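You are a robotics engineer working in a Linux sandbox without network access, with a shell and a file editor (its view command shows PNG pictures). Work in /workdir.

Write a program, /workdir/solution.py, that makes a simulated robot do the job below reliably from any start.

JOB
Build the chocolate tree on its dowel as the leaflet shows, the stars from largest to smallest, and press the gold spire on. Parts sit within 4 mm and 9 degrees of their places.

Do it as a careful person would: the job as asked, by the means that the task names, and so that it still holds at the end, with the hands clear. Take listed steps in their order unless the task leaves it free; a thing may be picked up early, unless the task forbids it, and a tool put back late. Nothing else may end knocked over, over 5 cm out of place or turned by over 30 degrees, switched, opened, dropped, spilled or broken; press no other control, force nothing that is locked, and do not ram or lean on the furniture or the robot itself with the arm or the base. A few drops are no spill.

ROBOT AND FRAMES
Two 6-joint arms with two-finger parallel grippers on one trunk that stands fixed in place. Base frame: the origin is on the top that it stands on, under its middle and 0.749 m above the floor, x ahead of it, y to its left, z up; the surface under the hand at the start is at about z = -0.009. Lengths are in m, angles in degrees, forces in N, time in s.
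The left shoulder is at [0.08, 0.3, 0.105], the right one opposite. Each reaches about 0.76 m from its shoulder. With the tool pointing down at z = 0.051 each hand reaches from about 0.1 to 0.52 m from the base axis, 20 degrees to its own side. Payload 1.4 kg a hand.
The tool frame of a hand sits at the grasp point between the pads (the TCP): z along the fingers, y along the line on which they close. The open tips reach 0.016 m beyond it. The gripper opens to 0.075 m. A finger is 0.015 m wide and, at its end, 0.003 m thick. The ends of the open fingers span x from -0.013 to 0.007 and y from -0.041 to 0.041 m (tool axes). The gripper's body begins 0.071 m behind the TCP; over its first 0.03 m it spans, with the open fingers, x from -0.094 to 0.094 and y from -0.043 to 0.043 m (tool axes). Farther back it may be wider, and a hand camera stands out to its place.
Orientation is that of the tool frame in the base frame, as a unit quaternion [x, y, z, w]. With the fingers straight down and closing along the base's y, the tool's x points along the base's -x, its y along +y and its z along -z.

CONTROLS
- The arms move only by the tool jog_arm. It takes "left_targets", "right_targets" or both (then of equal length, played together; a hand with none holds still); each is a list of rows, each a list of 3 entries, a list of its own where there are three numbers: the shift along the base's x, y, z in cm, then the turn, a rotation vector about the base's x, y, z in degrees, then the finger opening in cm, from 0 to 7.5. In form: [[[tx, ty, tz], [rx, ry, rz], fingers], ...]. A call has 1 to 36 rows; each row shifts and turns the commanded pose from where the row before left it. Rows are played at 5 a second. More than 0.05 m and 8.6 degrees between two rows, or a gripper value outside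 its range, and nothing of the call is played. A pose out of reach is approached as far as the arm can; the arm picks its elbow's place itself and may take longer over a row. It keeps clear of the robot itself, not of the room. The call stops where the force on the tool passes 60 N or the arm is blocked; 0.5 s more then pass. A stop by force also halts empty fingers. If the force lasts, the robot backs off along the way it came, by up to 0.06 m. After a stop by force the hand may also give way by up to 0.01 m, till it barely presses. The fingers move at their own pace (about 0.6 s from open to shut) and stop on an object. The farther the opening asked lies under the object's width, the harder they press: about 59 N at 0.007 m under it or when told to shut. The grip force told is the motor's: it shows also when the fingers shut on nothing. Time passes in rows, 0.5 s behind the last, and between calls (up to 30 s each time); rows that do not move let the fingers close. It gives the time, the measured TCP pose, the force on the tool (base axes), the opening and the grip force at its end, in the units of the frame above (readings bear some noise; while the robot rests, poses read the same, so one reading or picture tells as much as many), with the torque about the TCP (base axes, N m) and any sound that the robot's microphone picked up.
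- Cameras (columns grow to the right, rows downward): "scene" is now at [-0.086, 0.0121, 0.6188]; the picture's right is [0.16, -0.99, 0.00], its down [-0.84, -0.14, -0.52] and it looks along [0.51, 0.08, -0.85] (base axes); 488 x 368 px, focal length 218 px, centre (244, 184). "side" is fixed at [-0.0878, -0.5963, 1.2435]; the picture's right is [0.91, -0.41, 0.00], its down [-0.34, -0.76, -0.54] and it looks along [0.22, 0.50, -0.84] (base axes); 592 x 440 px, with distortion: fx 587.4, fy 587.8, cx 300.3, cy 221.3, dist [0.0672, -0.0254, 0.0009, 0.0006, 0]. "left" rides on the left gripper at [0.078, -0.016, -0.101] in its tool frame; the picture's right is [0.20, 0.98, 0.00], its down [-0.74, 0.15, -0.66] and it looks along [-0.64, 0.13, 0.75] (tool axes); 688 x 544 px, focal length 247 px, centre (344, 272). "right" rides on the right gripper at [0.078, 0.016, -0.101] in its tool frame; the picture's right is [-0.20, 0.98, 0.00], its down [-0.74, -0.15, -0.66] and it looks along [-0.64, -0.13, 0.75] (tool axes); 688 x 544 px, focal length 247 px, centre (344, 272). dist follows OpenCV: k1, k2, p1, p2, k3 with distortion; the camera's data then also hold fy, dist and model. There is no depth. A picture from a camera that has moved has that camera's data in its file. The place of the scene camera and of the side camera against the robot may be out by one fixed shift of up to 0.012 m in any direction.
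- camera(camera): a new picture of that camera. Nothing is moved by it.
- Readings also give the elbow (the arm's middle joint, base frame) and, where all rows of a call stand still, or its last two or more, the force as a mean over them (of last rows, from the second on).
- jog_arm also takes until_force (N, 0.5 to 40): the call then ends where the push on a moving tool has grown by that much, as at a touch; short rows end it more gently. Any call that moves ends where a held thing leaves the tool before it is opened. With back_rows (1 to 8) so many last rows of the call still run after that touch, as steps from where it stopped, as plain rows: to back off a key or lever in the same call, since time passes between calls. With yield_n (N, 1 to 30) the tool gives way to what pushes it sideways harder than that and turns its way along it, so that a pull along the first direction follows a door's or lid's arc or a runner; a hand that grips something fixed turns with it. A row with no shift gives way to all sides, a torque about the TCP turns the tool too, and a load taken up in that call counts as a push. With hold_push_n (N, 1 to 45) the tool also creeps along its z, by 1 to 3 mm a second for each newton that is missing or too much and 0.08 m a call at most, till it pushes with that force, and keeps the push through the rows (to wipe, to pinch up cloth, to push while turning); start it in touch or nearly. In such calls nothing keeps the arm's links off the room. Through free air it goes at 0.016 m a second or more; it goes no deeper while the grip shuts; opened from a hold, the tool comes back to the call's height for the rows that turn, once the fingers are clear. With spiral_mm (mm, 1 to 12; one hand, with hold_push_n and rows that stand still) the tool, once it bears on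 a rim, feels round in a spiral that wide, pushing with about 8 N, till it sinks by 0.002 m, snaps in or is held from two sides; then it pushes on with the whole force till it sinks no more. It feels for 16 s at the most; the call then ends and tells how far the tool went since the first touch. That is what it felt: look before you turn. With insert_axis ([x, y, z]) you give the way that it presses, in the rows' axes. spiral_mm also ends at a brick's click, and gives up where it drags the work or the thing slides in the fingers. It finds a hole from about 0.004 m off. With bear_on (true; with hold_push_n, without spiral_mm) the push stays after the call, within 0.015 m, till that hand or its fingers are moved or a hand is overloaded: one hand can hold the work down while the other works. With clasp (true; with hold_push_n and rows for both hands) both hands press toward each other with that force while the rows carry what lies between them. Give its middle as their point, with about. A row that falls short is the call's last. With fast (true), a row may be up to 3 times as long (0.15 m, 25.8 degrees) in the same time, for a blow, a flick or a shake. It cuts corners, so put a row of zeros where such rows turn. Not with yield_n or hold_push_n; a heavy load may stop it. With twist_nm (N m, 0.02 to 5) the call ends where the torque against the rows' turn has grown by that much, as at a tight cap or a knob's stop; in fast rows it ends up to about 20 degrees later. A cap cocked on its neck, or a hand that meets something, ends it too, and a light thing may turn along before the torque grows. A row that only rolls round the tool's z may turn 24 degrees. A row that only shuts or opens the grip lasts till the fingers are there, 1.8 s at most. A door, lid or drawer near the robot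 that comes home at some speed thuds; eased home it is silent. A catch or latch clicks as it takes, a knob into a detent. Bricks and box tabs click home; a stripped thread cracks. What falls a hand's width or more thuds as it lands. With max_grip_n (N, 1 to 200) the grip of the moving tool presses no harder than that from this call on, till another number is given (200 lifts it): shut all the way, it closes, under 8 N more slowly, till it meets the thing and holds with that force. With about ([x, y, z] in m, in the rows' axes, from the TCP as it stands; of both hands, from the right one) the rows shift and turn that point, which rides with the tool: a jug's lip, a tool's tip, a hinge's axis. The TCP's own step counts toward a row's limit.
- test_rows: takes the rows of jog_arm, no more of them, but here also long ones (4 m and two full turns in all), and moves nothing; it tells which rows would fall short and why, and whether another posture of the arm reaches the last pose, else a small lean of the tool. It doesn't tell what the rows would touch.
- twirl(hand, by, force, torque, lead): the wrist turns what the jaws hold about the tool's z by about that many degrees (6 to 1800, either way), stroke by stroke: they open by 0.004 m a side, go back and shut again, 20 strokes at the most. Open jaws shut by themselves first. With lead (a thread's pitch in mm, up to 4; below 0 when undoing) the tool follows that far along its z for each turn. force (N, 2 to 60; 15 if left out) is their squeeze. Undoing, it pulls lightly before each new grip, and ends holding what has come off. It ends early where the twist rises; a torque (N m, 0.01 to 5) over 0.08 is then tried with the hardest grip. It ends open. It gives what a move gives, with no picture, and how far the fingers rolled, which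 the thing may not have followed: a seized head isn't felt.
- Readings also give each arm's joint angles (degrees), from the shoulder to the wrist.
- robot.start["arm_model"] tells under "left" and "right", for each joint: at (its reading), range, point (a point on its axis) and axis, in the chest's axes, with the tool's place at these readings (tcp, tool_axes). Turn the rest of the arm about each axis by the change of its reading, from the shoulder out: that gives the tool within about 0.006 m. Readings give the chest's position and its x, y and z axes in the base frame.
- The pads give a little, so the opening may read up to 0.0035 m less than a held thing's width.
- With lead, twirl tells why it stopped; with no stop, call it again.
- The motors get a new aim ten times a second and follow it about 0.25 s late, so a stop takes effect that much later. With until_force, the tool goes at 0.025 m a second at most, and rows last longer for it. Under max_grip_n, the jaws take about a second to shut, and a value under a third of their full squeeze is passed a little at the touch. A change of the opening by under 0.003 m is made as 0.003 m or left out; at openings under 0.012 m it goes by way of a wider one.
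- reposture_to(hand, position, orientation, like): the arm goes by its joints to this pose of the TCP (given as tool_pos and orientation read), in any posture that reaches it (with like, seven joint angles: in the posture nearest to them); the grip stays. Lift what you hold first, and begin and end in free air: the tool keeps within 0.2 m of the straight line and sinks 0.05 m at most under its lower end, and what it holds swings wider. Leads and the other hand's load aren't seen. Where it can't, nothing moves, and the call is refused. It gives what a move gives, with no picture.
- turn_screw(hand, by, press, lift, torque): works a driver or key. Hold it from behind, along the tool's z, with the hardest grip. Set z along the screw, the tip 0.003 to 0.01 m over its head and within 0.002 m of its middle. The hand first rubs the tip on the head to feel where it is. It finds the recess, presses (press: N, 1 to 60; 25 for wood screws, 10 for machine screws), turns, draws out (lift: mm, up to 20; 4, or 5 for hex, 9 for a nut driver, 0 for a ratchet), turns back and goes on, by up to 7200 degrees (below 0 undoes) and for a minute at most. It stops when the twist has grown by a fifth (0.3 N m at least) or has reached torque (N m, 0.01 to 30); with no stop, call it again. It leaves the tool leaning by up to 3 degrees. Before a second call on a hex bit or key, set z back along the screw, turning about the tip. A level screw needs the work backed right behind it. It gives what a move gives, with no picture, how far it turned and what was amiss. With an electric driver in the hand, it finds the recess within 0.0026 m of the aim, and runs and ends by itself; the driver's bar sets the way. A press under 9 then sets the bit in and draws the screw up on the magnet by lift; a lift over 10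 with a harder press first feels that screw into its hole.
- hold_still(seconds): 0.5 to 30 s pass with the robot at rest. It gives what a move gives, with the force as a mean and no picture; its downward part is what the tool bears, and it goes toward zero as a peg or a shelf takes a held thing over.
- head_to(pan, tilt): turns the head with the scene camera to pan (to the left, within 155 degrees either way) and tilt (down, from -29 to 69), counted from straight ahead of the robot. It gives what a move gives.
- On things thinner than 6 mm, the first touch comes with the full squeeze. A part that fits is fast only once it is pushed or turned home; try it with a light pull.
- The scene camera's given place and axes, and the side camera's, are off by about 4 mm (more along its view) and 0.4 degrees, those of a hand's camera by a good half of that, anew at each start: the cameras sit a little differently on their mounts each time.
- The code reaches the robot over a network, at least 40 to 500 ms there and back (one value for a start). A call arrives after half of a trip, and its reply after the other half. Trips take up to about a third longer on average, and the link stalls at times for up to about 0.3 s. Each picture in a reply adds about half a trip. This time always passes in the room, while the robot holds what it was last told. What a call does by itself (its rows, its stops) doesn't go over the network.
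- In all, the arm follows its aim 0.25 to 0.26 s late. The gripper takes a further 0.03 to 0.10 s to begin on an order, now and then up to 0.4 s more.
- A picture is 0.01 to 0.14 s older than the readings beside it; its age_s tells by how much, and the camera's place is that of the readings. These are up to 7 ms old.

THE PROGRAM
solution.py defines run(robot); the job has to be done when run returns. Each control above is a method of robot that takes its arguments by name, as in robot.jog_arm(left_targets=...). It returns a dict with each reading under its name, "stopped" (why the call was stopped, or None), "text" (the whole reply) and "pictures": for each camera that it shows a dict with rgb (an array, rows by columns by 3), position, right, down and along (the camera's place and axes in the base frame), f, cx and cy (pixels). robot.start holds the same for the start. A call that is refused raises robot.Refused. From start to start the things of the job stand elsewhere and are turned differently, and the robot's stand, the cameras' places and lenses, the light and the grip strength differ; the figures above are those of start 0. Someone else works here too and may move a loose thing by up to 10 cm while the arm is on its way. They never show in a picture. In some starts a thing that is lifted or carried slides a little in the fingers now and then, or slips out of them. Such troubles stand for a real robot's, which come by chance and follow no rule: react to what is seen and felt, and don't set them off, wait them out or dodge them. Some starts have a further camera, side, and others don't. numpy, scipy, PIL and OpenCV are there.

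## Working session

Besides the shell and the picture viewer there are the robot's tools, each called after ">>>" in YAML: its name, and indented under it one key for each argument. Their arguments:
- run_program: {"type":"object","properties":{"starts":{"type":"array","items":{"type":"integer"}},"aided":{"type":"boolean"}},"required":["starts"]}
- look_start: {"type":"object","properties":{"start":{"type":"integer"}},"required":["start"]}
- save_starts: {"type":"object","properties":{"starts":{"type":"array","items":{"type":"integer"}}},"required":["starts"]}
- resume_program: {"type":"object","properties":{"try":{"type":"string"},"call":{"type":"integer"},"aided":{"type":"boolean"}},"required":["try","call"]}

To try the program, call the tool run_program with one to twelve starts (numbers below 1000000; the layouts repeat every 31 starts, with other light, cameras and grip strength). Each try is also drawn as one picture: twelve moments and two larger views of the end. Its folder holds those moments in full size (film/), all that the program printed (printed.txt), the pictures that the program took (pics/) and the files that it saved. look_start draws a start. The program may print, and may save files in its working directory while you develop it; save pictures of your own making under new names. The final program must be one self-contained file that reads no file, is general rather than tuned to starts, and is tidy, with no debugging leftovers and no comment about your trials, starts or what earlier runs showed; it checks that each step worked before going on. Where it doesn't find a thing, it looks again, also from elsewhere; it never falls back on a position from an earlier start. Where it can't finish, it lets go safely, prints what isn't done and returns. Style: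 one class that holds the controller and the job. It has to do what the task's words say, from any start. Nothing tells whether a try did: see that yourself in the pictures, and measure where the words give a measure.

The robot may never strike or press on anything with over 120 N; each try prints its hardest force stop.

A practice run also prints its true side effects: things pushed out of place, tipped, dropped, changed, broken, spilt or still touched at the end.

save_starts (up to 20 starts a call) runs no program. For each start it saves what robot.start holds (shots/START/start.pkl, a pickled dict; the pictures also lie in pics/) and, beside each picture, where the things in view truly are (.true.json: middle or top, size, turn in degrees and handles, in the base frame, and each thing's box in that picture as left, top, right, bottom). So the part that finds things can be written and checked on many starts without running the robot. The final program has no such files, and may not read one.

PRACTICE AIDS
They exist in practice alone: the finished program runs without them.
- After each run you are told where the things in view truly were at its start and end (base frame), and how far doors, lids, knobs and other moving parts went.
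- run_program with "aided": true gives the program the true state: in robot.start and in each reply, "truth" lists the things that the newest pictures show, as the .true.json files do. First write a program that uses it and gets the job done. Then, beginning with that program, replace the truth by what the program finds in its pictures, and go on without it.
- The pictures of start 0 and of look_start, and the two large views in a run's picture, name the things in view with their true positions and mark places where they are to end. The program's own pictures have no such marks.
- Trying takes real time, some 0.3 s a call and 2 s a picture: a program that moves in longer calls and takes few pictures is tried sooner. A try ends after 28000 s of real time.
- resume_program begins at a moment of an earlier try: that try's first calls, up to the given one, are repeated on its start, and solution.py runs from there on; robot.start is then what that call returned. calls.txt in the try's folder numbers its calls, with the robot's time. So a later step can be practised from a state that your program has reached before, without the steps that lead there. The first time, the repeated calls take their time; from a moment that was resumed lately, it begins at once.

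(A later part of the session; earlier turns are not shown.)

```bash
cd /workdir; ls; wc -l src/*; cat src/a_head.py
```

```text
__pycache__
dev
pics
runs
shots
solution.py
src
start0
v
  608 src/a_head.py
  409 src/b_mind.py
  306 src/c_move.py
  147 src/d_plan.py
  290 src/e_job.py
 1760 total
"""Builds the chocolate tree on its dowel and presses the spire on.

One Kalman filter holds the errors of both arms and of the cameras together with the pose of
every thing. It is fed by fitting the outlines of the things to the edges in each picture.
Lengths are in m and angles in radians, unless a name or a comment says otherwise.
"""
from functools import lru_cache
from types import SimpleNamespace as Record

import cv2
import numpy as np
from scipy import ndimage
from scipy.sparse.csgraph import dijkstra
from scipy.spatial import ConvexHull
from scipy.spatial.transform import Rotation

MM = 1e-3
DEG = np.pi / 180
UP = np.array([0.0, 0.0, 1.0])

# The parts, as the leaflet orders them. A star is given by the radii of its tips and notches.
STARS = {"star 1": (66, 28.8), "star 2": (58, 26.8), "star 3": (50, 24.8),
         "star 4": (43, 22.8), "star 5": (36, 20.8), "star 6": (29, 18.8)}
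ORDER = ["trunk", "star 1", "ring", "star 2", "ring", "star 3", "ring", "star 4", "ring",
         "star 5", "ring", "star 6", "spire"]
FOOT_TOP = 24 * MM
DOWEL_TOP = 206 * MM

# The arms: joint ranges, joint stiffness in N m / rad and the TCP as seen from the wrist.
JOINT_LOW = np.array([-148, -88, 2, -88, 2, -118]) * DEG
JOINT_HIGH = np.array([173, 118, 175, 88, 178, 118]) * DEG
STIFFNESS = np.array([370.0, 370.0, 400.0, 17.0, 17.0, 17.0])
UPPER_ARM, FOREARM, WRIST_LINK, ELBOW_BEND = 0.264, 0.25224, 0.0741, 13.76 * DEG
WRIST_TO_TCP = np.array([0.044, 0.0, 0.1663])
MAX_GAP = 75 * MM
FLAT = np.array([6.3, 7.5, -30]) * MM  # a point on the flat back of a shut finger

# How the job is done.
HOVER = 50 * MM       # over the table, before a part is taken or put down
APPROACH = 25 * MM    # over the dowel, before a part is threaded
DETOUR = 3.0          # the cost of putting a part down on the way to take it anew
CREEP = np.array([0.4 * MM, 0.15 * MM, 0.4 * MM, 0.3 * DEG, 0.8 * DEG, 0.3 * DEG])  # of a part in the fingers
PRESS = 76.0          # the hardest push that is asked of an arm, in N; it gives about 0.7 of it


# ---------------------------------------------------------------- poses

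def vec(x, y, z):
    return np.stack(np.broadcast_arrays(x, y, z), -1).astype(float)


def norm(v):
    return np.linalg.norm(v, axis=-1)


def frame(place=(0, 0, 0), axes=np.eye(3)):
    """Homogeneous poses; like all helpers here it takes one item or a batch."""
    place = np.asarray(place, float)
    pose = np.zeros(np.broadcast_shapes(place.shape[:-1], axes.shape[:-2]) + (4, 4))
    pose[..., :3, :3], pose[..., :3, 3], pose[..., 3, 3] = axes, place, 1
    return pose


def turn(v):
    return Rotation.from_rotvec(np.reshape(v, (-1, 3))).as_matrix().reshape(np.shape(v) + (3,))


def turn_vector(axes):
    return Rotation.from_matrix(axes.reshape(-1, 3, 3)).as_rotvec().reshape(axes.shape[:-1])


def to_pose(step):
    return frame(step[..., :3], turn(step[..., 3:]))


def to_step(pose):
    return np.concatenate([pose[..., :3, 3], turn_vector(pose[..., :3, :3])], -1)


def inverse(pose):
    return np.linalg.inv(pose)


def apply(pose, points):
    return points @ np.swapaxes(pose[..., :3, :3], -1, -2) + pose[..., None, :3, 3]


def moved(pose, by):
    return frame(pose[..., :3, 3] + by, pose[..., :3, :3])


def bearing(heading):
    return vec(np.cos(heading), np.sin(heading), 0)


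def heading_of(v):
    return np.arctan2(v[..., 1], v[..., 0])


def wrap(angle, period=2 * np.pi):
    return (angle + period / 2) % period - period / 2


def attitude(heading, tilt):
    """Tool axes with a level grip line; tilt 0 points down, 90 degrees along the heading."""
    ahead, tilt = bearing(heading), np.asarray(tilt, float)[..., None]
    z = np.sin(tilt) * ahead - np.cos(tilt) * UP
    x = -np.cos(tilt) * ahead - np.sin(tilt) * UP
    return np.stack([x, np.cross(z, x), z], -1)


# ---------------------------------------------------------------- arm kinematics

def arm_base(side):
    return np.array([0.06, 0.3 * side, 0.105])


def arm_chain(side, q):
    """Points on the six joint axes, the axes and the tool pose; side is 1 on the left."""
    out = bearing(-side * q[..., 0])
    across = np.cross(UP, out)

    def link(pitch):
        return np.sin(pitch)[..., None] * out + np.cos(pitch)[..., None] * UP

    pitch = q[..., 1:4].sum(-1)
    swing, roll = side * (q[..., 4:5] - np.pi / 2), -side * q[..., 5:6]
    shoulder = arm_base(side) + 0.02 * out
    elbow = shoulder + UPPER_ARM * link(q[..., 1])
    forearm = elbow + FOREARM * link(q[..., 1] + q[..., 2] - ELBOW_BEND)
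    wrist = forearm + WRIST_LINK * link(pitch)
    z = np.cos(swing) * link(pitch) + np.sin(swing) * across
    hinge = link(pitch + np.pi / 2)
    x = np.cos(roll) * hinge + np.sin(roll) * np.cross(z, hinge)
    axes = np.stack([x, np.cross(z, x), z], -1)
    points = np.stack([shoulder - 0.02 * out, shoulder, elbow, forearm, wrist, wrist], -2)
    spins = np.stack([0 * out - side * UP, across, across, across, side * hinge, -side * z], -2)
    return points, spins, frame(wrist + axes @ WRIST_TO_TCP, axes)


def arm_joints(side, tool):
    """Joint angles for tool poses; a pose too far away gives a straight elbow, out of range."""
    wrist = tool[..., :3, 3] - tool[..., :3, :3] @ WRIST_TO_TCP - arm_base(side)
    heading = heading_of(wrist)
    out, x, z = bearing(heading), tool[..., :3, 0], tool[..., :3, 2]
    pitch = np.arctan2((z * out).sum(-1), z[..., 2]) % (2 * np.pi)
    r = norm(wrist[..., :2]) - 0.02 - WRIST_LINK * np.sin(pitch)
    h = wrist[..., 2] - WRIST_LINK * np.cos(pitch)
    cosine = (r * r + h * h - UPPER_ARM ** 2 - FOREARM ** 2) / (2 * UPPER_ARM * FOREARM)
    bend = np.arccos(np.clip(cosine, -1, 1))
    lift = np.arctan2(r, h) - np.arctan2(FOREARM * np.sin(bend), UPPER_ARM + FOREARM * np.cos(bend))
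    swing = np.arcsin(np.clip((z * np.cross(UP, out)).sum(-1), -1, 1))
    hinge = np.cos(pitch)[..., None] * out - np.sin(pitch)[..., None] * UP
    roll = np.arctan2((x * np.cross(z, hinge)).sum(-1), (x * hinge).sum(-1))
    return np.stack([-side * heading, lift, bend + ELBOW_BEND, pitch - lift - bend - ELBOW_BEND,
                     np.pi / 2 + side * swing, -side * roll], -1)


def joint_room(q):
    """How far joint angles are from the ends of their ranges and from a stretched elbow."""
    return np.minimum(np.minimum(q - JOINT_LOW, JOINT_HIGH - q).min(-1),
                      (q[..., 2] - ELBOW_BEND - 12 * DEG) / 2)


def joint_distance(a, b):
    """About how far the hand moves from one set of joint angles to another."""
    return norm((a - b) * [0.4, 0.4, 0.3, 0.22, 0.16, 0.1])


def press_lead(side, q):
    """How far the joints' aims must lead their angles for a finger's flat to push down with 1 N."""
    points, spins, tool = arm_chain(side, q)
    return (np.cross(apply(tool, FLAT[None]) - points, -UP) * spins).sum(-1) / STIFFNESS


def weight_torques(side, q):
    points, spins, tool = arm_chain(side, q)
    middles = (points[..., 1:5, :] + points[..., 2:, :]) / 2
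    hand = apply(tool, np.array([[-0.035, 0.0, -0.085]]))
    masses = np.concatenate([middles[..., :1, :], middles, hand], -2)
    weights = 9.81 * np.triu(np.tile([0, 1.2, 1.2, 0.4, 0.35, 0.8], (6, 1)))
    levers = weights @ masses - weights.sum(1)[:, None] * points
    return (np.cross(levers, -UP) * spins).sum(-1)


# ---------------------------------------------------------------- shapes

def convex(points):
    points = np.reshape(points, (-1, 3))
    planes = np.unique(ConvexHull(points).equations.round(6), axis=0)
    centre = (points.min(0) + points.max(0)) / 2
    return Record(planes=planes, centre=centre, radius=norm(points - centre).max())


def box(xs, ys, zs):
    return convex(np.array([(x, y, z) for x in xs for y in ys for z in zs]) * MM)


def solid(edges, pieces, flanks=None, shine=0.0):
    """A shape; shine is the share of its outline that reflections are expected to spoil."""
    edges = np.vstack(edges)
    return Record(edges=edges, pieces=pieces, flanks=flanks, shine=shine,
                  radius=norm(edges[:, :2]).max(), height=edges[:, 2].max())


def edge_line(a, b, face, other, spacing, sharp=True):
    """Samples of a straight edge: place, run, the normals of its two faces, and sharpness."""
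    count = max(1, round(norm(b - a) / spacing))
    places = a + np.outer((np.arange(count) + 0.5) / count, b - a)
    return np.c_[places, np.tile(np.r_[(b - a) / count, face, other, sharp], (count, 1))]


def lathe(profile, cuts, shine=0.0, spacing=0.7 * MM):
    """A turned shape from (radius, height) corners in mm; cuts part it into convex pieces."""
    profile = np.array(profile, float) * MM
    runs = np.diff(profile, axis=0)
    normals = runs[:, ::-1] * [1, -1] / norm(runs)[:, None]
    edges = []
    for (r, z), a, b in zip(profile[1:], normals, normals[1:]):
        count = int(np.clip(2 * np.pi * r / spacing, 8, 240))
        out = bearing(np.arange(count) * 2 * np.pi / count)
        edges.append(np.c_[r * out + z * UP, np.cross(UP, out) * 2 * np.pi * r / count,
                           a[0] * out + a[1] * UP, b[0] * out + b[1] * UP,
                           np.full(count, a @ b < 0.6)])
    flanks = [edge_line(vec(a[0], 0, a[1]), vec(b[0], 0, b[1]), vec(n[0], 0, n[1]), UP, spacing)
              for a, b, n in zip(profile, profile[1:], normals) if n[0] > 0.1]
    around = bearing(np.arange(16) * np.pi / 8)
    pieces = [convex([r * around + z * UP for r, z in profile[a:b + 1]]) for a, b in cuts]
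    return solid(edges, pieces, np.vstack(flanks), shine)


def bead(radius, height):
    return lathe([(4.5, 1), (4.5, 0), (radius, 0), (radius, height), (4.5, height), (4.5, height - 1)],
                 [(2, 3)])


def star(tip, notch):
    point = np.array([[tip, -2.3, 0], [tip, 2.3, 0], [notch * 0.866, notch * 0.5, 0]]) * MM
    corners = np.vstack([point @ turn(UP * k * np.pi / 3).T for k in range(6)])
    nexts = np.roll(corners, -1, 0)
    faces = np.cross(nexts - corners, UP) / norm(nexts - corners)[:, None]
    top = 12 * MM * UP
    edges = [bead(14, 12).edges]
    edges[0] = edges[0][norm(edges[0][:, :2]) < 5 * MM]
    for lift, flat in ((0 * top, -UP), (top, UP)):
        edges += [edge_line(a + lift, b + lift, n, flat, MM) for a, b, n in zip(corners, nexts, faces)]
    edges += [edge_line(a, a + top, n, m, MM, False)
              for a, n, m in zip(corners, faces, np.roll(faces, 1, 0))]
    bars = [corners[(np.array([-1, 0, 1, 2, 8, 9, 10, 11]) + 3 * k) % 18] for k in range(3)]
    return solid(edges, [convex([bar, bar + top]) for bar in bars])


def leaflet(lean=27 * DEG):
    """A leaning A3 card with its boldest print; it looks along -y from the middle of its lower edge."""
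    rise, face = vec(0, np.sin(lean), np.cos(lean)), vec(0, -np.cos(lean), np.sin(lean))
    strokes = [[(-210, 297), (210, 297), (210, 0), (-210, 0), (-210, 297)],
               [(-20, 14), (2, 80), (24, 14), (-20, 14)], [(-190, 184), (200, 184)], [(-190, 97), (60, 97)],
               (136, 46) + 34 * bearing(np.linspace(0, 2 * np.pi, 17))[:, :2]]
    strokes = [np.array([vec(u, 0, 0) + h * rise for u, h in stroke]) * MM for stroke in strokes]
    edges = [edge_line(a, b, face, face, 4 * MM) for line in strokes for a, b in zip(line, line[1:])]
    body = convex(np.r_[strokes[0], vec([-0.21, 0.21], 0.195, 0)])
    return solid(edges, [body])


@lru_cache(64)
def gripper(gap_mm):
    """The fingers' outline as the hand camera sees it, the hand's solids, and balls that fill it."""
    rim = np.array([(6.3, 19.3, -40.7), (6.2, 7.6, -12.5), (6.3, 2.7, 14.8), (5.8, 0.1, 14.2),
                    (-4.4, 0, 14.4), (-17.3, 0.1, 0.3), (-53.3, 2.6, -39.2)])
    sections = [(14.8, -4.5, 2.7), (-12.5, -29, 7.6), (-41, -55, 19.5), (-71, -90, 26)]
    finger = ([(x, 1.2, 13, 2.5) for x in (-3, 4)] + [(x, 2, 6, 3) for x in (-9, -3, 3.5)]
              + [(x, 3, -3, 4.5) for x in (-16, -7, 2)] + [(x, 4, -14, 6.5) for x in (-24, -12, 0)]
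              + [(x, 6, -27, 9) for x in (-34, -18, -2)] + [(x, 9, -42, 12) for x in (-46, -25, -4)]
              + [(x, 11, -58, 14) for x in (-60, -32, -6)])
    balls = [(x, y, -86, 19) for x in (-78, -44, -10) for y in (-32, 0, 32)]
    balls += [(-44, 0, -115, 34), (-44, 0, -145, 36), (5, 0, -115, 22), (45, 0, -115, 22)]
    balls += [(x, y, z, 13) for x, z in ((83, -106), (91, -115)) for y in (-26, -9, 9, 26)]
    pieces = [box((-94, 8), (-50, 50), (-105, -66)), box((-76, -12), (-32, 32), (-200, -100))]
    edges, facing = [], vec(0.6, 0, -0.8)
    for side in (1, -1):
        def place(points):
            return (np.array(points, float) + [0, gap_mm / 2, 0]) * [1, side, 1] * MM

        edges += [edge_line(a, b, facing, facing, MM) for a, b in zip(place(rim), place(rim)[1:])]
        rings = [place([(x, y, z) for x in (back, 6.3) for y in (0, thick)]) for z, back, thick in sections]
        pieces += [convex(pair) for pair in zip(rings, rings[1:])]
        balls += [(x, side * (y + gap_mm / 2), z, r) for x, y, z, r in finger]
    return Record(edges=edges, pieces=pieces, balls=np.array(balls) * MM)


SHAPES = {name: star(*radii) for name, radii in STARS.items()}
SHAPES["trunk"] = bead(18.8, 26)
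SHAPES["ring"] = bead(14, 14)
SHAPES["leaflet"] = leaflet()
SHAPES["foot"] = lathe([(1, 0), (75, 0), (75, 21), (72, 24), (4, 24), (4, 203), (2.5, 206), (0.1, 206)],
                       [(1, 3), (4, 6)])
SHAPES["spire"] = lathe([(5.2, 1), (5.2, 0), (11.9, 0), (11.9, 18.8), (9, 21), (9, 24), (11, 26.4), (12.3, 29.2),
                         (13, 32.2), (12.8, 35.3), (12, 38.3), (10.5, 41), (8.4, 43.2), (5.8, 44.9), (1.4, 68),
                         (0.1, 68)], [(2, 4), (5, 13), (13, 14)], shine=0.15)


def shape_edges(shape, eye):
    """The edges of a shape that face an eye: places, runs, and the outward side of silhouettes."""
    place, run, a, b = (shape.edges[:, i:i + 3] for i in (0, 3, 6, 9))
    front_a, front_b = (((eye - place) * n).sum(1) > 0 for n in (a, b))
    rim = front_a != front_b
    keep = rim | (front_a & (shape.edges[:, 12] > 0))
    found = [np.c_[place, run, (a + b) * rim[:, None]][keep]]
    if shape.flanks is not None:
        r, z, dr, dz, nr, nz = shape.flanks[:, [0, 2, 3, 5, 6, 8]].T[..., None]
        cosine = ((r - nz / nr * (eye[2] - z)) / max(norm(eye[:2]), MM))[:, 0]
        for side in (1, -1):
            out = bearing(heading_of(eye) + side * np.arccos(np.clip(cosine, -1, 1)))
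            found.append(np.c_[r * out + z * UP, dr * out + dz * UP, nr * out + nz * UP][abs(cosine) < 1])
    found = np.vstack(found)
    return found[:, :3], found[:, 3:6], found[:, 6:]


def passes_within(points, eye, centres, radii):
    """For each point and ball, whether the ray from the point to the eye meets the ball."""
    rays, centres = points - eye, centres - eye
    along, length = rays @ centres.T, (rays * rays).sum(1)[:, None]
    t = np.clip(along / length, 0, 1)
    return (centres * centres).sum(1) - 2 * t * along + t * t * length < radii ** 2


def screened(pieces, points, eye, grow):
    """Whether convex pieces, grown by a margin, stand between points and the eye."""
    near = passes_within(points, eye, np.array([p.centre for p in pieces]),
                         np.array([p.radius + 2 * grow for p in pieces]))
    hit = np.zeros(len(points), bool)
    for k in np.flatnonzero(near.any(0)):
        normals, offsets = pieces[k].planes[:, :3], pieces[k].planes[:, 3] - grow
        a, b = points[near[:, k]] @ normals.T + offsets, normals @ eye + offsets
        t = a / (a - b + 1e-12)
        enter = np.where(a > 0, np.where(b > 0, 2, t), 0).max(1)
        hit[near[:, k]] |= enter < np.where(b > 0, t, 1).min(1)
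    return hit


# ---------------------------------------------------------------- pictures

def picture_pose(picture):
    axes = np.c_[picture["right"], picture["down"], picture["along"]]
    return frame(picture["position"], Rotation.from_matrix(axes).as_matrix())


def pixels(view, points):
    return points[..., :2] / np.maximum(points[..., 2:], MM) * view.focal + view.centre


def in_picture(view, uv, border=3):
    return ((uv > border) & (uv < view.size - 1 - border)).all(-1)


def sample(image, uv):
    uv = np.asarray(uv, np.float32)
    return cv2.remap(image, uv[..., 0], uv[..., 1], cv2.INTER_LINEAR)


def edge_field(image, full):
    """The doubled direction of the colour gradient, of unit length from a contrast of full on."""
    gx, gy = cv2.Sobel(image, -1, 1, 0, scale=0.125), cv2.Sobel(image, -1, 0, 1, scale=0.125)
    xx, xy, yy = (gx * gx).sum(2), (gx * gy).sum(2), (gy * gy).sum(2)
    power = xx + yy + 1e-6
    return np.dstack([xx - yy, 2 * xy]) * (np.minimum(np.sqrt(power) / full, 1) / power)[..., None]


def agreement(field, uv, normals):
    """From -1 to 1: how well the picture's edges at uv run across the normals."""
    doubled = np.c_[normals[:, 0] ** 2 - normals[:, 1] ** 2, 2 * normals[:, 0] * normals[:, 1]]
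    return (sample(field, uv) * doubled).sum(-1)


def nearest_edges(view, uv, normals, reach):
    """Along each normal, the way to the best edge, its contrast, and +1 if it gets brighter."""
    ts = np.arange(-reach - 1, reach + 1.01, 0.5)
    line = uv[:, None] + normals[:, None] * ts[:, None]
    beside = (normals[:, ::-1] * [1, -1])[:, None]
    colours = sum(sample(view.image, line + k * beside) for k in (-0.8, 0, 0.8)) / 3
    change = colours[:, 2:] - colours[:, :-2]
    slope, ts = norm(change), ts[1:-1]
    peak = (slope[:, 1:-1] >= slope[:, 2:]) & (slope[:, 1:-1] > slope[:, :-2])
    merit = peak * np.sqrt(slope[:, 1:-1]) * np.exp(-0.8 * (ts[1:-1] / reach) ** 2)
    i, j = np.arange(len(uv)), merit.argmax(1) + 1
    a, b, c = slope[i, j - 1], slope[i, j], slope[i, j + 1]
    way = ts[j] + 0.25 * np.clip((a - c) / np.minimum(a - 2 * b + c, -1e-6), -2, 2)
    return way, b * (merit.max(1) > 0), np.tanh(change[i, j].sum(-1) / 60)


def trace(view, shape, pose, hidden=None, spacing=2.5):
    """The visible outline of a shape posed in the camera's frame, a sample every few pixels."""
    eye = inverse(pose)[:3, 3]
    place, run, outward = shape_edges(shape, eye)
    seen = apply(pose, place)
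    uv = pixels(view, seen)
    along = pixels(view, apply(pose, place + run)) - uv
    length = norm(along) * (in_picture(view, uv) & (seen[:, 2] > 0.02))
    spacing = max(spacing, length.sum() * spacing / 1000)
    keep = np.flatnonzero(np.diff(np.floor(np.cumsum(length) / spacing), prepend=0) > 0)
    if shape.pieces:
        keep = keep[~screened(shape.pieces, place[keep], eye, -0.25 * MM)]
    total = len(keep)
    if hidden and total:
        keep = keep[~hidden(seen[keep])]
    place, seen = place[keep], seen[keep]
    normals = along[keep, ::-1] * [1, -1] / length[keep, None]
    pull = np.c_[normals, -(normals * seen[:, :2]).sum(1) / seen[:, 2]] * view.focal / seen[:, 2:]
    pull = pull @ pose[:3, :3]
    outward = np.sign((pull * outward[keep]).sum(1))
    weight = np.where(outward == 0, 0.4, np.where(place[:, 2] < 1e-6, 0.6, 1.0))
    return Record(place=place, uv=uv[keep], normals=normals, outward=outward, weight=weight,
                  slopes=np.c_[pull, np.cross(place, pull)], shown=len(keep) / max(total, 1))


def sweep(view, outline, pose, spread, rng, most=8000):
    """The step from a pose, within its spread, that lays an outline best on the picture's edges."""
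    values, vectors = np.linalg.eigh(spread)
    root = vectors * np.sqrt(np.maximum(values, 0))
    _, sizes, ways = np.linalg.svd(outline.slopes @ root / len(outline.uv) ** 0.5, full_matrices=False)
    ways, sizes = ways[sizes > 0.5] @ root.T, sizes[sizes > 0.5]
    if not len(sizes):
        return np.zeros(6)
    some = slice(None, None, len(outline.uv) // 70 + 1)
    weight = outline.weight[some] / outline.weight[some].sum()
    count = int(min(most, np.prod(1 + 4 * sizes)))
    tries = rng.uniform(-3.3, 3.3, (count, len(sizes)))
    tries[0] = 0
    for field, scatter in ((view.wide_field, 2.0), (view.field, 0.8), (view.field, None)):
        uv = pixels(view, apply(pose @ to_pose(tries @ ways), outline.place[some]))
        score = agreement(field, uv, outline.normals[some]) @ weight - 0.006 * (tries ** 2).sum(1)
        best = tries[np.argsort(-score)[:max(4, count // 100)]]
        if scatter:
            near = np.repeat(best, 15, 0)
            tries = np.vstack([best, near + rng.normal(size=near.shape) * np.minimum(scatter / sizes, 0.7)])
    return best[0] @ ways


def fit_outline(view, shape, pose, spread, step, hidden=None):
    """Refines a step from a pose on the edges; gives what they tell of it, and how well they fit."""
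    for reach in (3.5, 2.5, 2.0, 1.5):
        outline = trace(view, shape, pose @ to_pose(step), hidden)
        if len(outline.uv) < 8:
            return None
        way, contrast, brighter = nearest_edges(view, outline.uv, outline.normals, reach)
        found = outline.uv + outline.normals * way[:, None]
        clean = np.clip(agreement(view.fine_field, found[None], outline.normals)[0] / 0.7, 0, 1)
        # Light blooms into the dark. What is left of such errors is shared by all the edges.
        way = way + 0.22 * brighter + 0.1 * outline.outward
        shared = np.c_[0.12 * outline.normals, 0.15 * outline.outward, 0.2 * brighter]
        slopes, target, miss = np.c_[outline.slopes, shared], way + outline.slopes @ step, way
        for scale in (0.8 * reach, 0.5 * reach, 0.4 * reach):
            weight = outline.weight * clean * np.minimum(contrast / 10, 1) / (1 + (miss / scale) ** 2) ** 2
            weighted = slopes.T * weight / 0.5 ** 2
            both, pulls = weighted @ slopes, weighted @ target
            loose = np.linalg.inv(both[6:, 6:] + np.eye(4))
            info = both[:6, :6] - both[:6, 6:] @ loose @ both[6:, :6]
            pull = pulls[:6] - both[:6, 6:] @ loose @ pulls[6:]
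            lever = np.linalg.solve(np.eye(6) + info @ spread, pull)
            step = spread @ lever
            miss = target - slopes @ np.r_[step, loose @ (pulls[6:] - both[6:, :6] @ step)]
    quality = np.average(clean * (contrast > 0) * np.exp(-(miss / 0.9) ** 4), weights=outline.weight ** 1.5)
    return Record(step=step, info=info, pull=pull, surprise=lever @ step, quality=quality + shape.shine,
                  outline=outline, miss=miss, weight=weight)


def rank_poses(view, shape, poses, eye):
    """How well a shape, seen as from an eye in its frame, lies on a picture's edges at many poses."""
    place, run, _ = shape_edges(shape, eye)
    length = np.cumsum(norm(run) * ~screened(shape.pieces, place, eye, -0.25 * MM))
    some = np.searchsorted(length, (np.arange(100) + 0.5) / 100 * length[-1])
    scores = []
    for batch in np.array_split(poses, len(poses) // 4000 + 1):
        uv = pixels(view, apply(batch, place[some]))
        u, v = np.moveaxis(pixels(view, apply(batch, place[some] + run[some])) - uv, -1, 0)
        doubled = np.stack([v * v - u * u, -2 * u * v], -1) / (u * u + v * v + 1e-9)[..., None]
        scores.append((sample(view.wide_field, uv) * doubled).sum(-1).mean(-1))
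    return np.concatenate(scores)


def tint_map(view, uv, valid):
    """For a grid on the table: how much lighter, redder and yellower each cell is than the top."""
    logs = np.log(sample(view.image, uv) + 8)
    sparse, known = logs[::8, ::8], valid[::8, ::8]
    sparse = np.where(known[..., None], sparse, np.median(sparse[known], 0))
    plain = cv2.resize(ndimage.median_filter(sparse, (15, 15, 1)), valid.shape[::-1])
    r, g, b = np.moveaxis(logs - plain, -1, 0)
    return np.dstack([(r + g + b) / 3, r - g, g - b])


def blobs(tint, valid):
    """The middles (row, column) and inner radii, in cells, of patches that aren't bare table."""
    light, red, yellow = np.moveaxis(cv2.GaussianBlur(tint, (0, 0), 1.0), -1, 0)
    warm = red + yellow
    found = []
    for mask in (yellow - red > 0.3, (light < -0.3) | (warm > 0.2), (warm > 0.07) & (light > -0.2),
                 (light > 0.13) & (warm > 0.02)):
        mask = cv2.morphologyEx((mask & valid).astype(np.uint8), cv2.MORPH_CLOSE, np.ones((3, 3)))
        mask = ndimage.binary_fill_holes(mask).astype(np.uint8)
        depth = cv2.GaussianBlur(cv2.distanceTransform(mask, cv2.DIST_L2, 5), (0, 0), 1.0)
        peaks = np.argwhere((depth > 2.8) & (depth >= ndimage.maximum_filter(depth, 9)) & valid)
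        for cell in sorted(map(tuple, peaks), key=lambda c: -depth[c]):
            if all(np.hypot(*np.subtract(cell, c)) > max(4, r) for c, r in found):
                found.append((cell, depth[cell]))
    return found


# ---------------------------------------------------------------- grips

def lying(name, place, yaw):
    """The pose of a thing on the table, by the place under its middle."""
    if name != "spire":
        return frame(place, turn(np.multiply.outer(yaw, UP)))
    axes = turn(np.multiply.outer(yaw, UP)) @ turn(vec(0, 88 * DEG, 0))
    return frame(place + 13 * MM * UP - 34 * MM * axes[..., 2], axes)


def middle(name, pose):
    return apply(pose, UP[None] * SHAPES[name].height / 2)[..., 0, :]


def yaw_of(name, pose):
    return heading_of(pose[..., :3, 2 if name == "spire" else 0])


def grip_width(name):
    """A star is held by two neighbouring tips, so that the hand stays clear of the dowel."""
    if name in STARS:
        return (STARS[name][0] + 4) * MM
    return 23.8 * MM if name == "spire" else 2 * SHAPES[name].radius


def grip_force(name):
    """In N; the spire is hollow."""
    return 8 if name == "spire" else 40 if name in STARS else 25


def open_width(name):
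    return min(grip_width(name) + 12 * MM, MAX_GAP)


def grip_headings(name, pose):
    if name in STARS:
        return yaw_of(name, pose) + np.arange(30, 360, 60) * DEG
    if name == "spire":
        return yaw_of(name, pose) + np.add.outer([0, 180], np.arange(-45, 46, 11.25)).ravel() * DEG
    return np.arange(0, 360, 15) * DEG


def grip_pose(name, pose, floor, heading, tilt):
    """The tool pose that takes a thing with the fingertips just above the floor it lies on."""
    centre, lead = pose[:3, 3], (10 * np.sin(tilt) - np.cos(tilt)) * MM
    if name in STARS:
        lead = lead + (0.866 * STARS[name][0] - 2.2) * MM
        heading = heading + wrap(yaw_of(name, pose) + 30 * DEG - heading, 60 * DEG)
    elif name == "spire":
        centre = centre + 10 * MM * pose[:3, 2]
        if pose[2, 2] < 0.5:
            skew = wrap(yaw_of(name, pose) - heading, np.pi)
            heading = heading + skew * (abs(skew) < 8 * DEG)
    height = floor + (7 * abs(np.sin(tilt)) + 16 * np.cos(tilt) + 2.5) * MM
    place = centre * [1, 1, 0] - np.expand_dims(lead, -1) * bearing(heading) + np.multiply.outer(height, UP)
    return frame(place, attitude(heading, tilt))


def upright_tilt(held):
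    """The tilt of the tool at which a held part stands upright."""
    return np.arctan2(-held[0, 2], -held[2, 2])


def upright_pose(held, place, heading, yaw=None):
    """The tool pose that stands a held part upright on a place, a star at a yaw if one is given."""
    axes = attitude(heading, upright_tilt(held))
    axes = turn(np.cross(axes @ held[:3, 2], UP)) @ axes
    if yaw is not None:
        axes = turn(np.multiply.outer(wrap(yaw - heading_of(axes @ held[:3, 0]), 60 * DEG), UP)) @ axes
    return frame(place - axes @ held[:3, 3], axes)


def resting_pose(name, held, spot, heading):
    """The tool pose that lays a held part on a spot of the table."""
    if name != "spire":
        return upright_pose(held, spot, heading)
    x, _, z = held[:3, 2]
    axes = attitude(heading, np.arctan(-z / x) - np.sign(x) * 2 * DEG)
    return frame(spot + 13 * MM * UP - axes @ middle(name, held), axes)


def headroom(held):
    """How much dowel may stand above a held part's underside before it meets the gripper's body."""
    (x, _, z), (sine, _, cosine) = held[:3, 3], -held[:3, 2]
    way = (z + 66 * MM) / max(cosine, 0.01)
    passes = (x - way * sine + 94 * MM) * cosine < -6 * MM
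    return DOWEL_TOP if passes or cosine < 0.1 else way - 4 * MM * abs(sine) / cosine


def pressing_pose(place, heading):
    """The tool pose that has the flat of a finger level on a place."""
    axes = attitude(heading, 90 * DEG)
    return frame(place - axes @ FLAT, axes)


def eased(count):
    return (1 - np.cos(np.arange(1, count + 1) * np.pi / count)) / 2


def looseness(shift, yaw, lift=0.2 * MM, tilt=0.2 * DEG):
    return np.array([shift, shift, lift, tilt, tilt, yaw])
```

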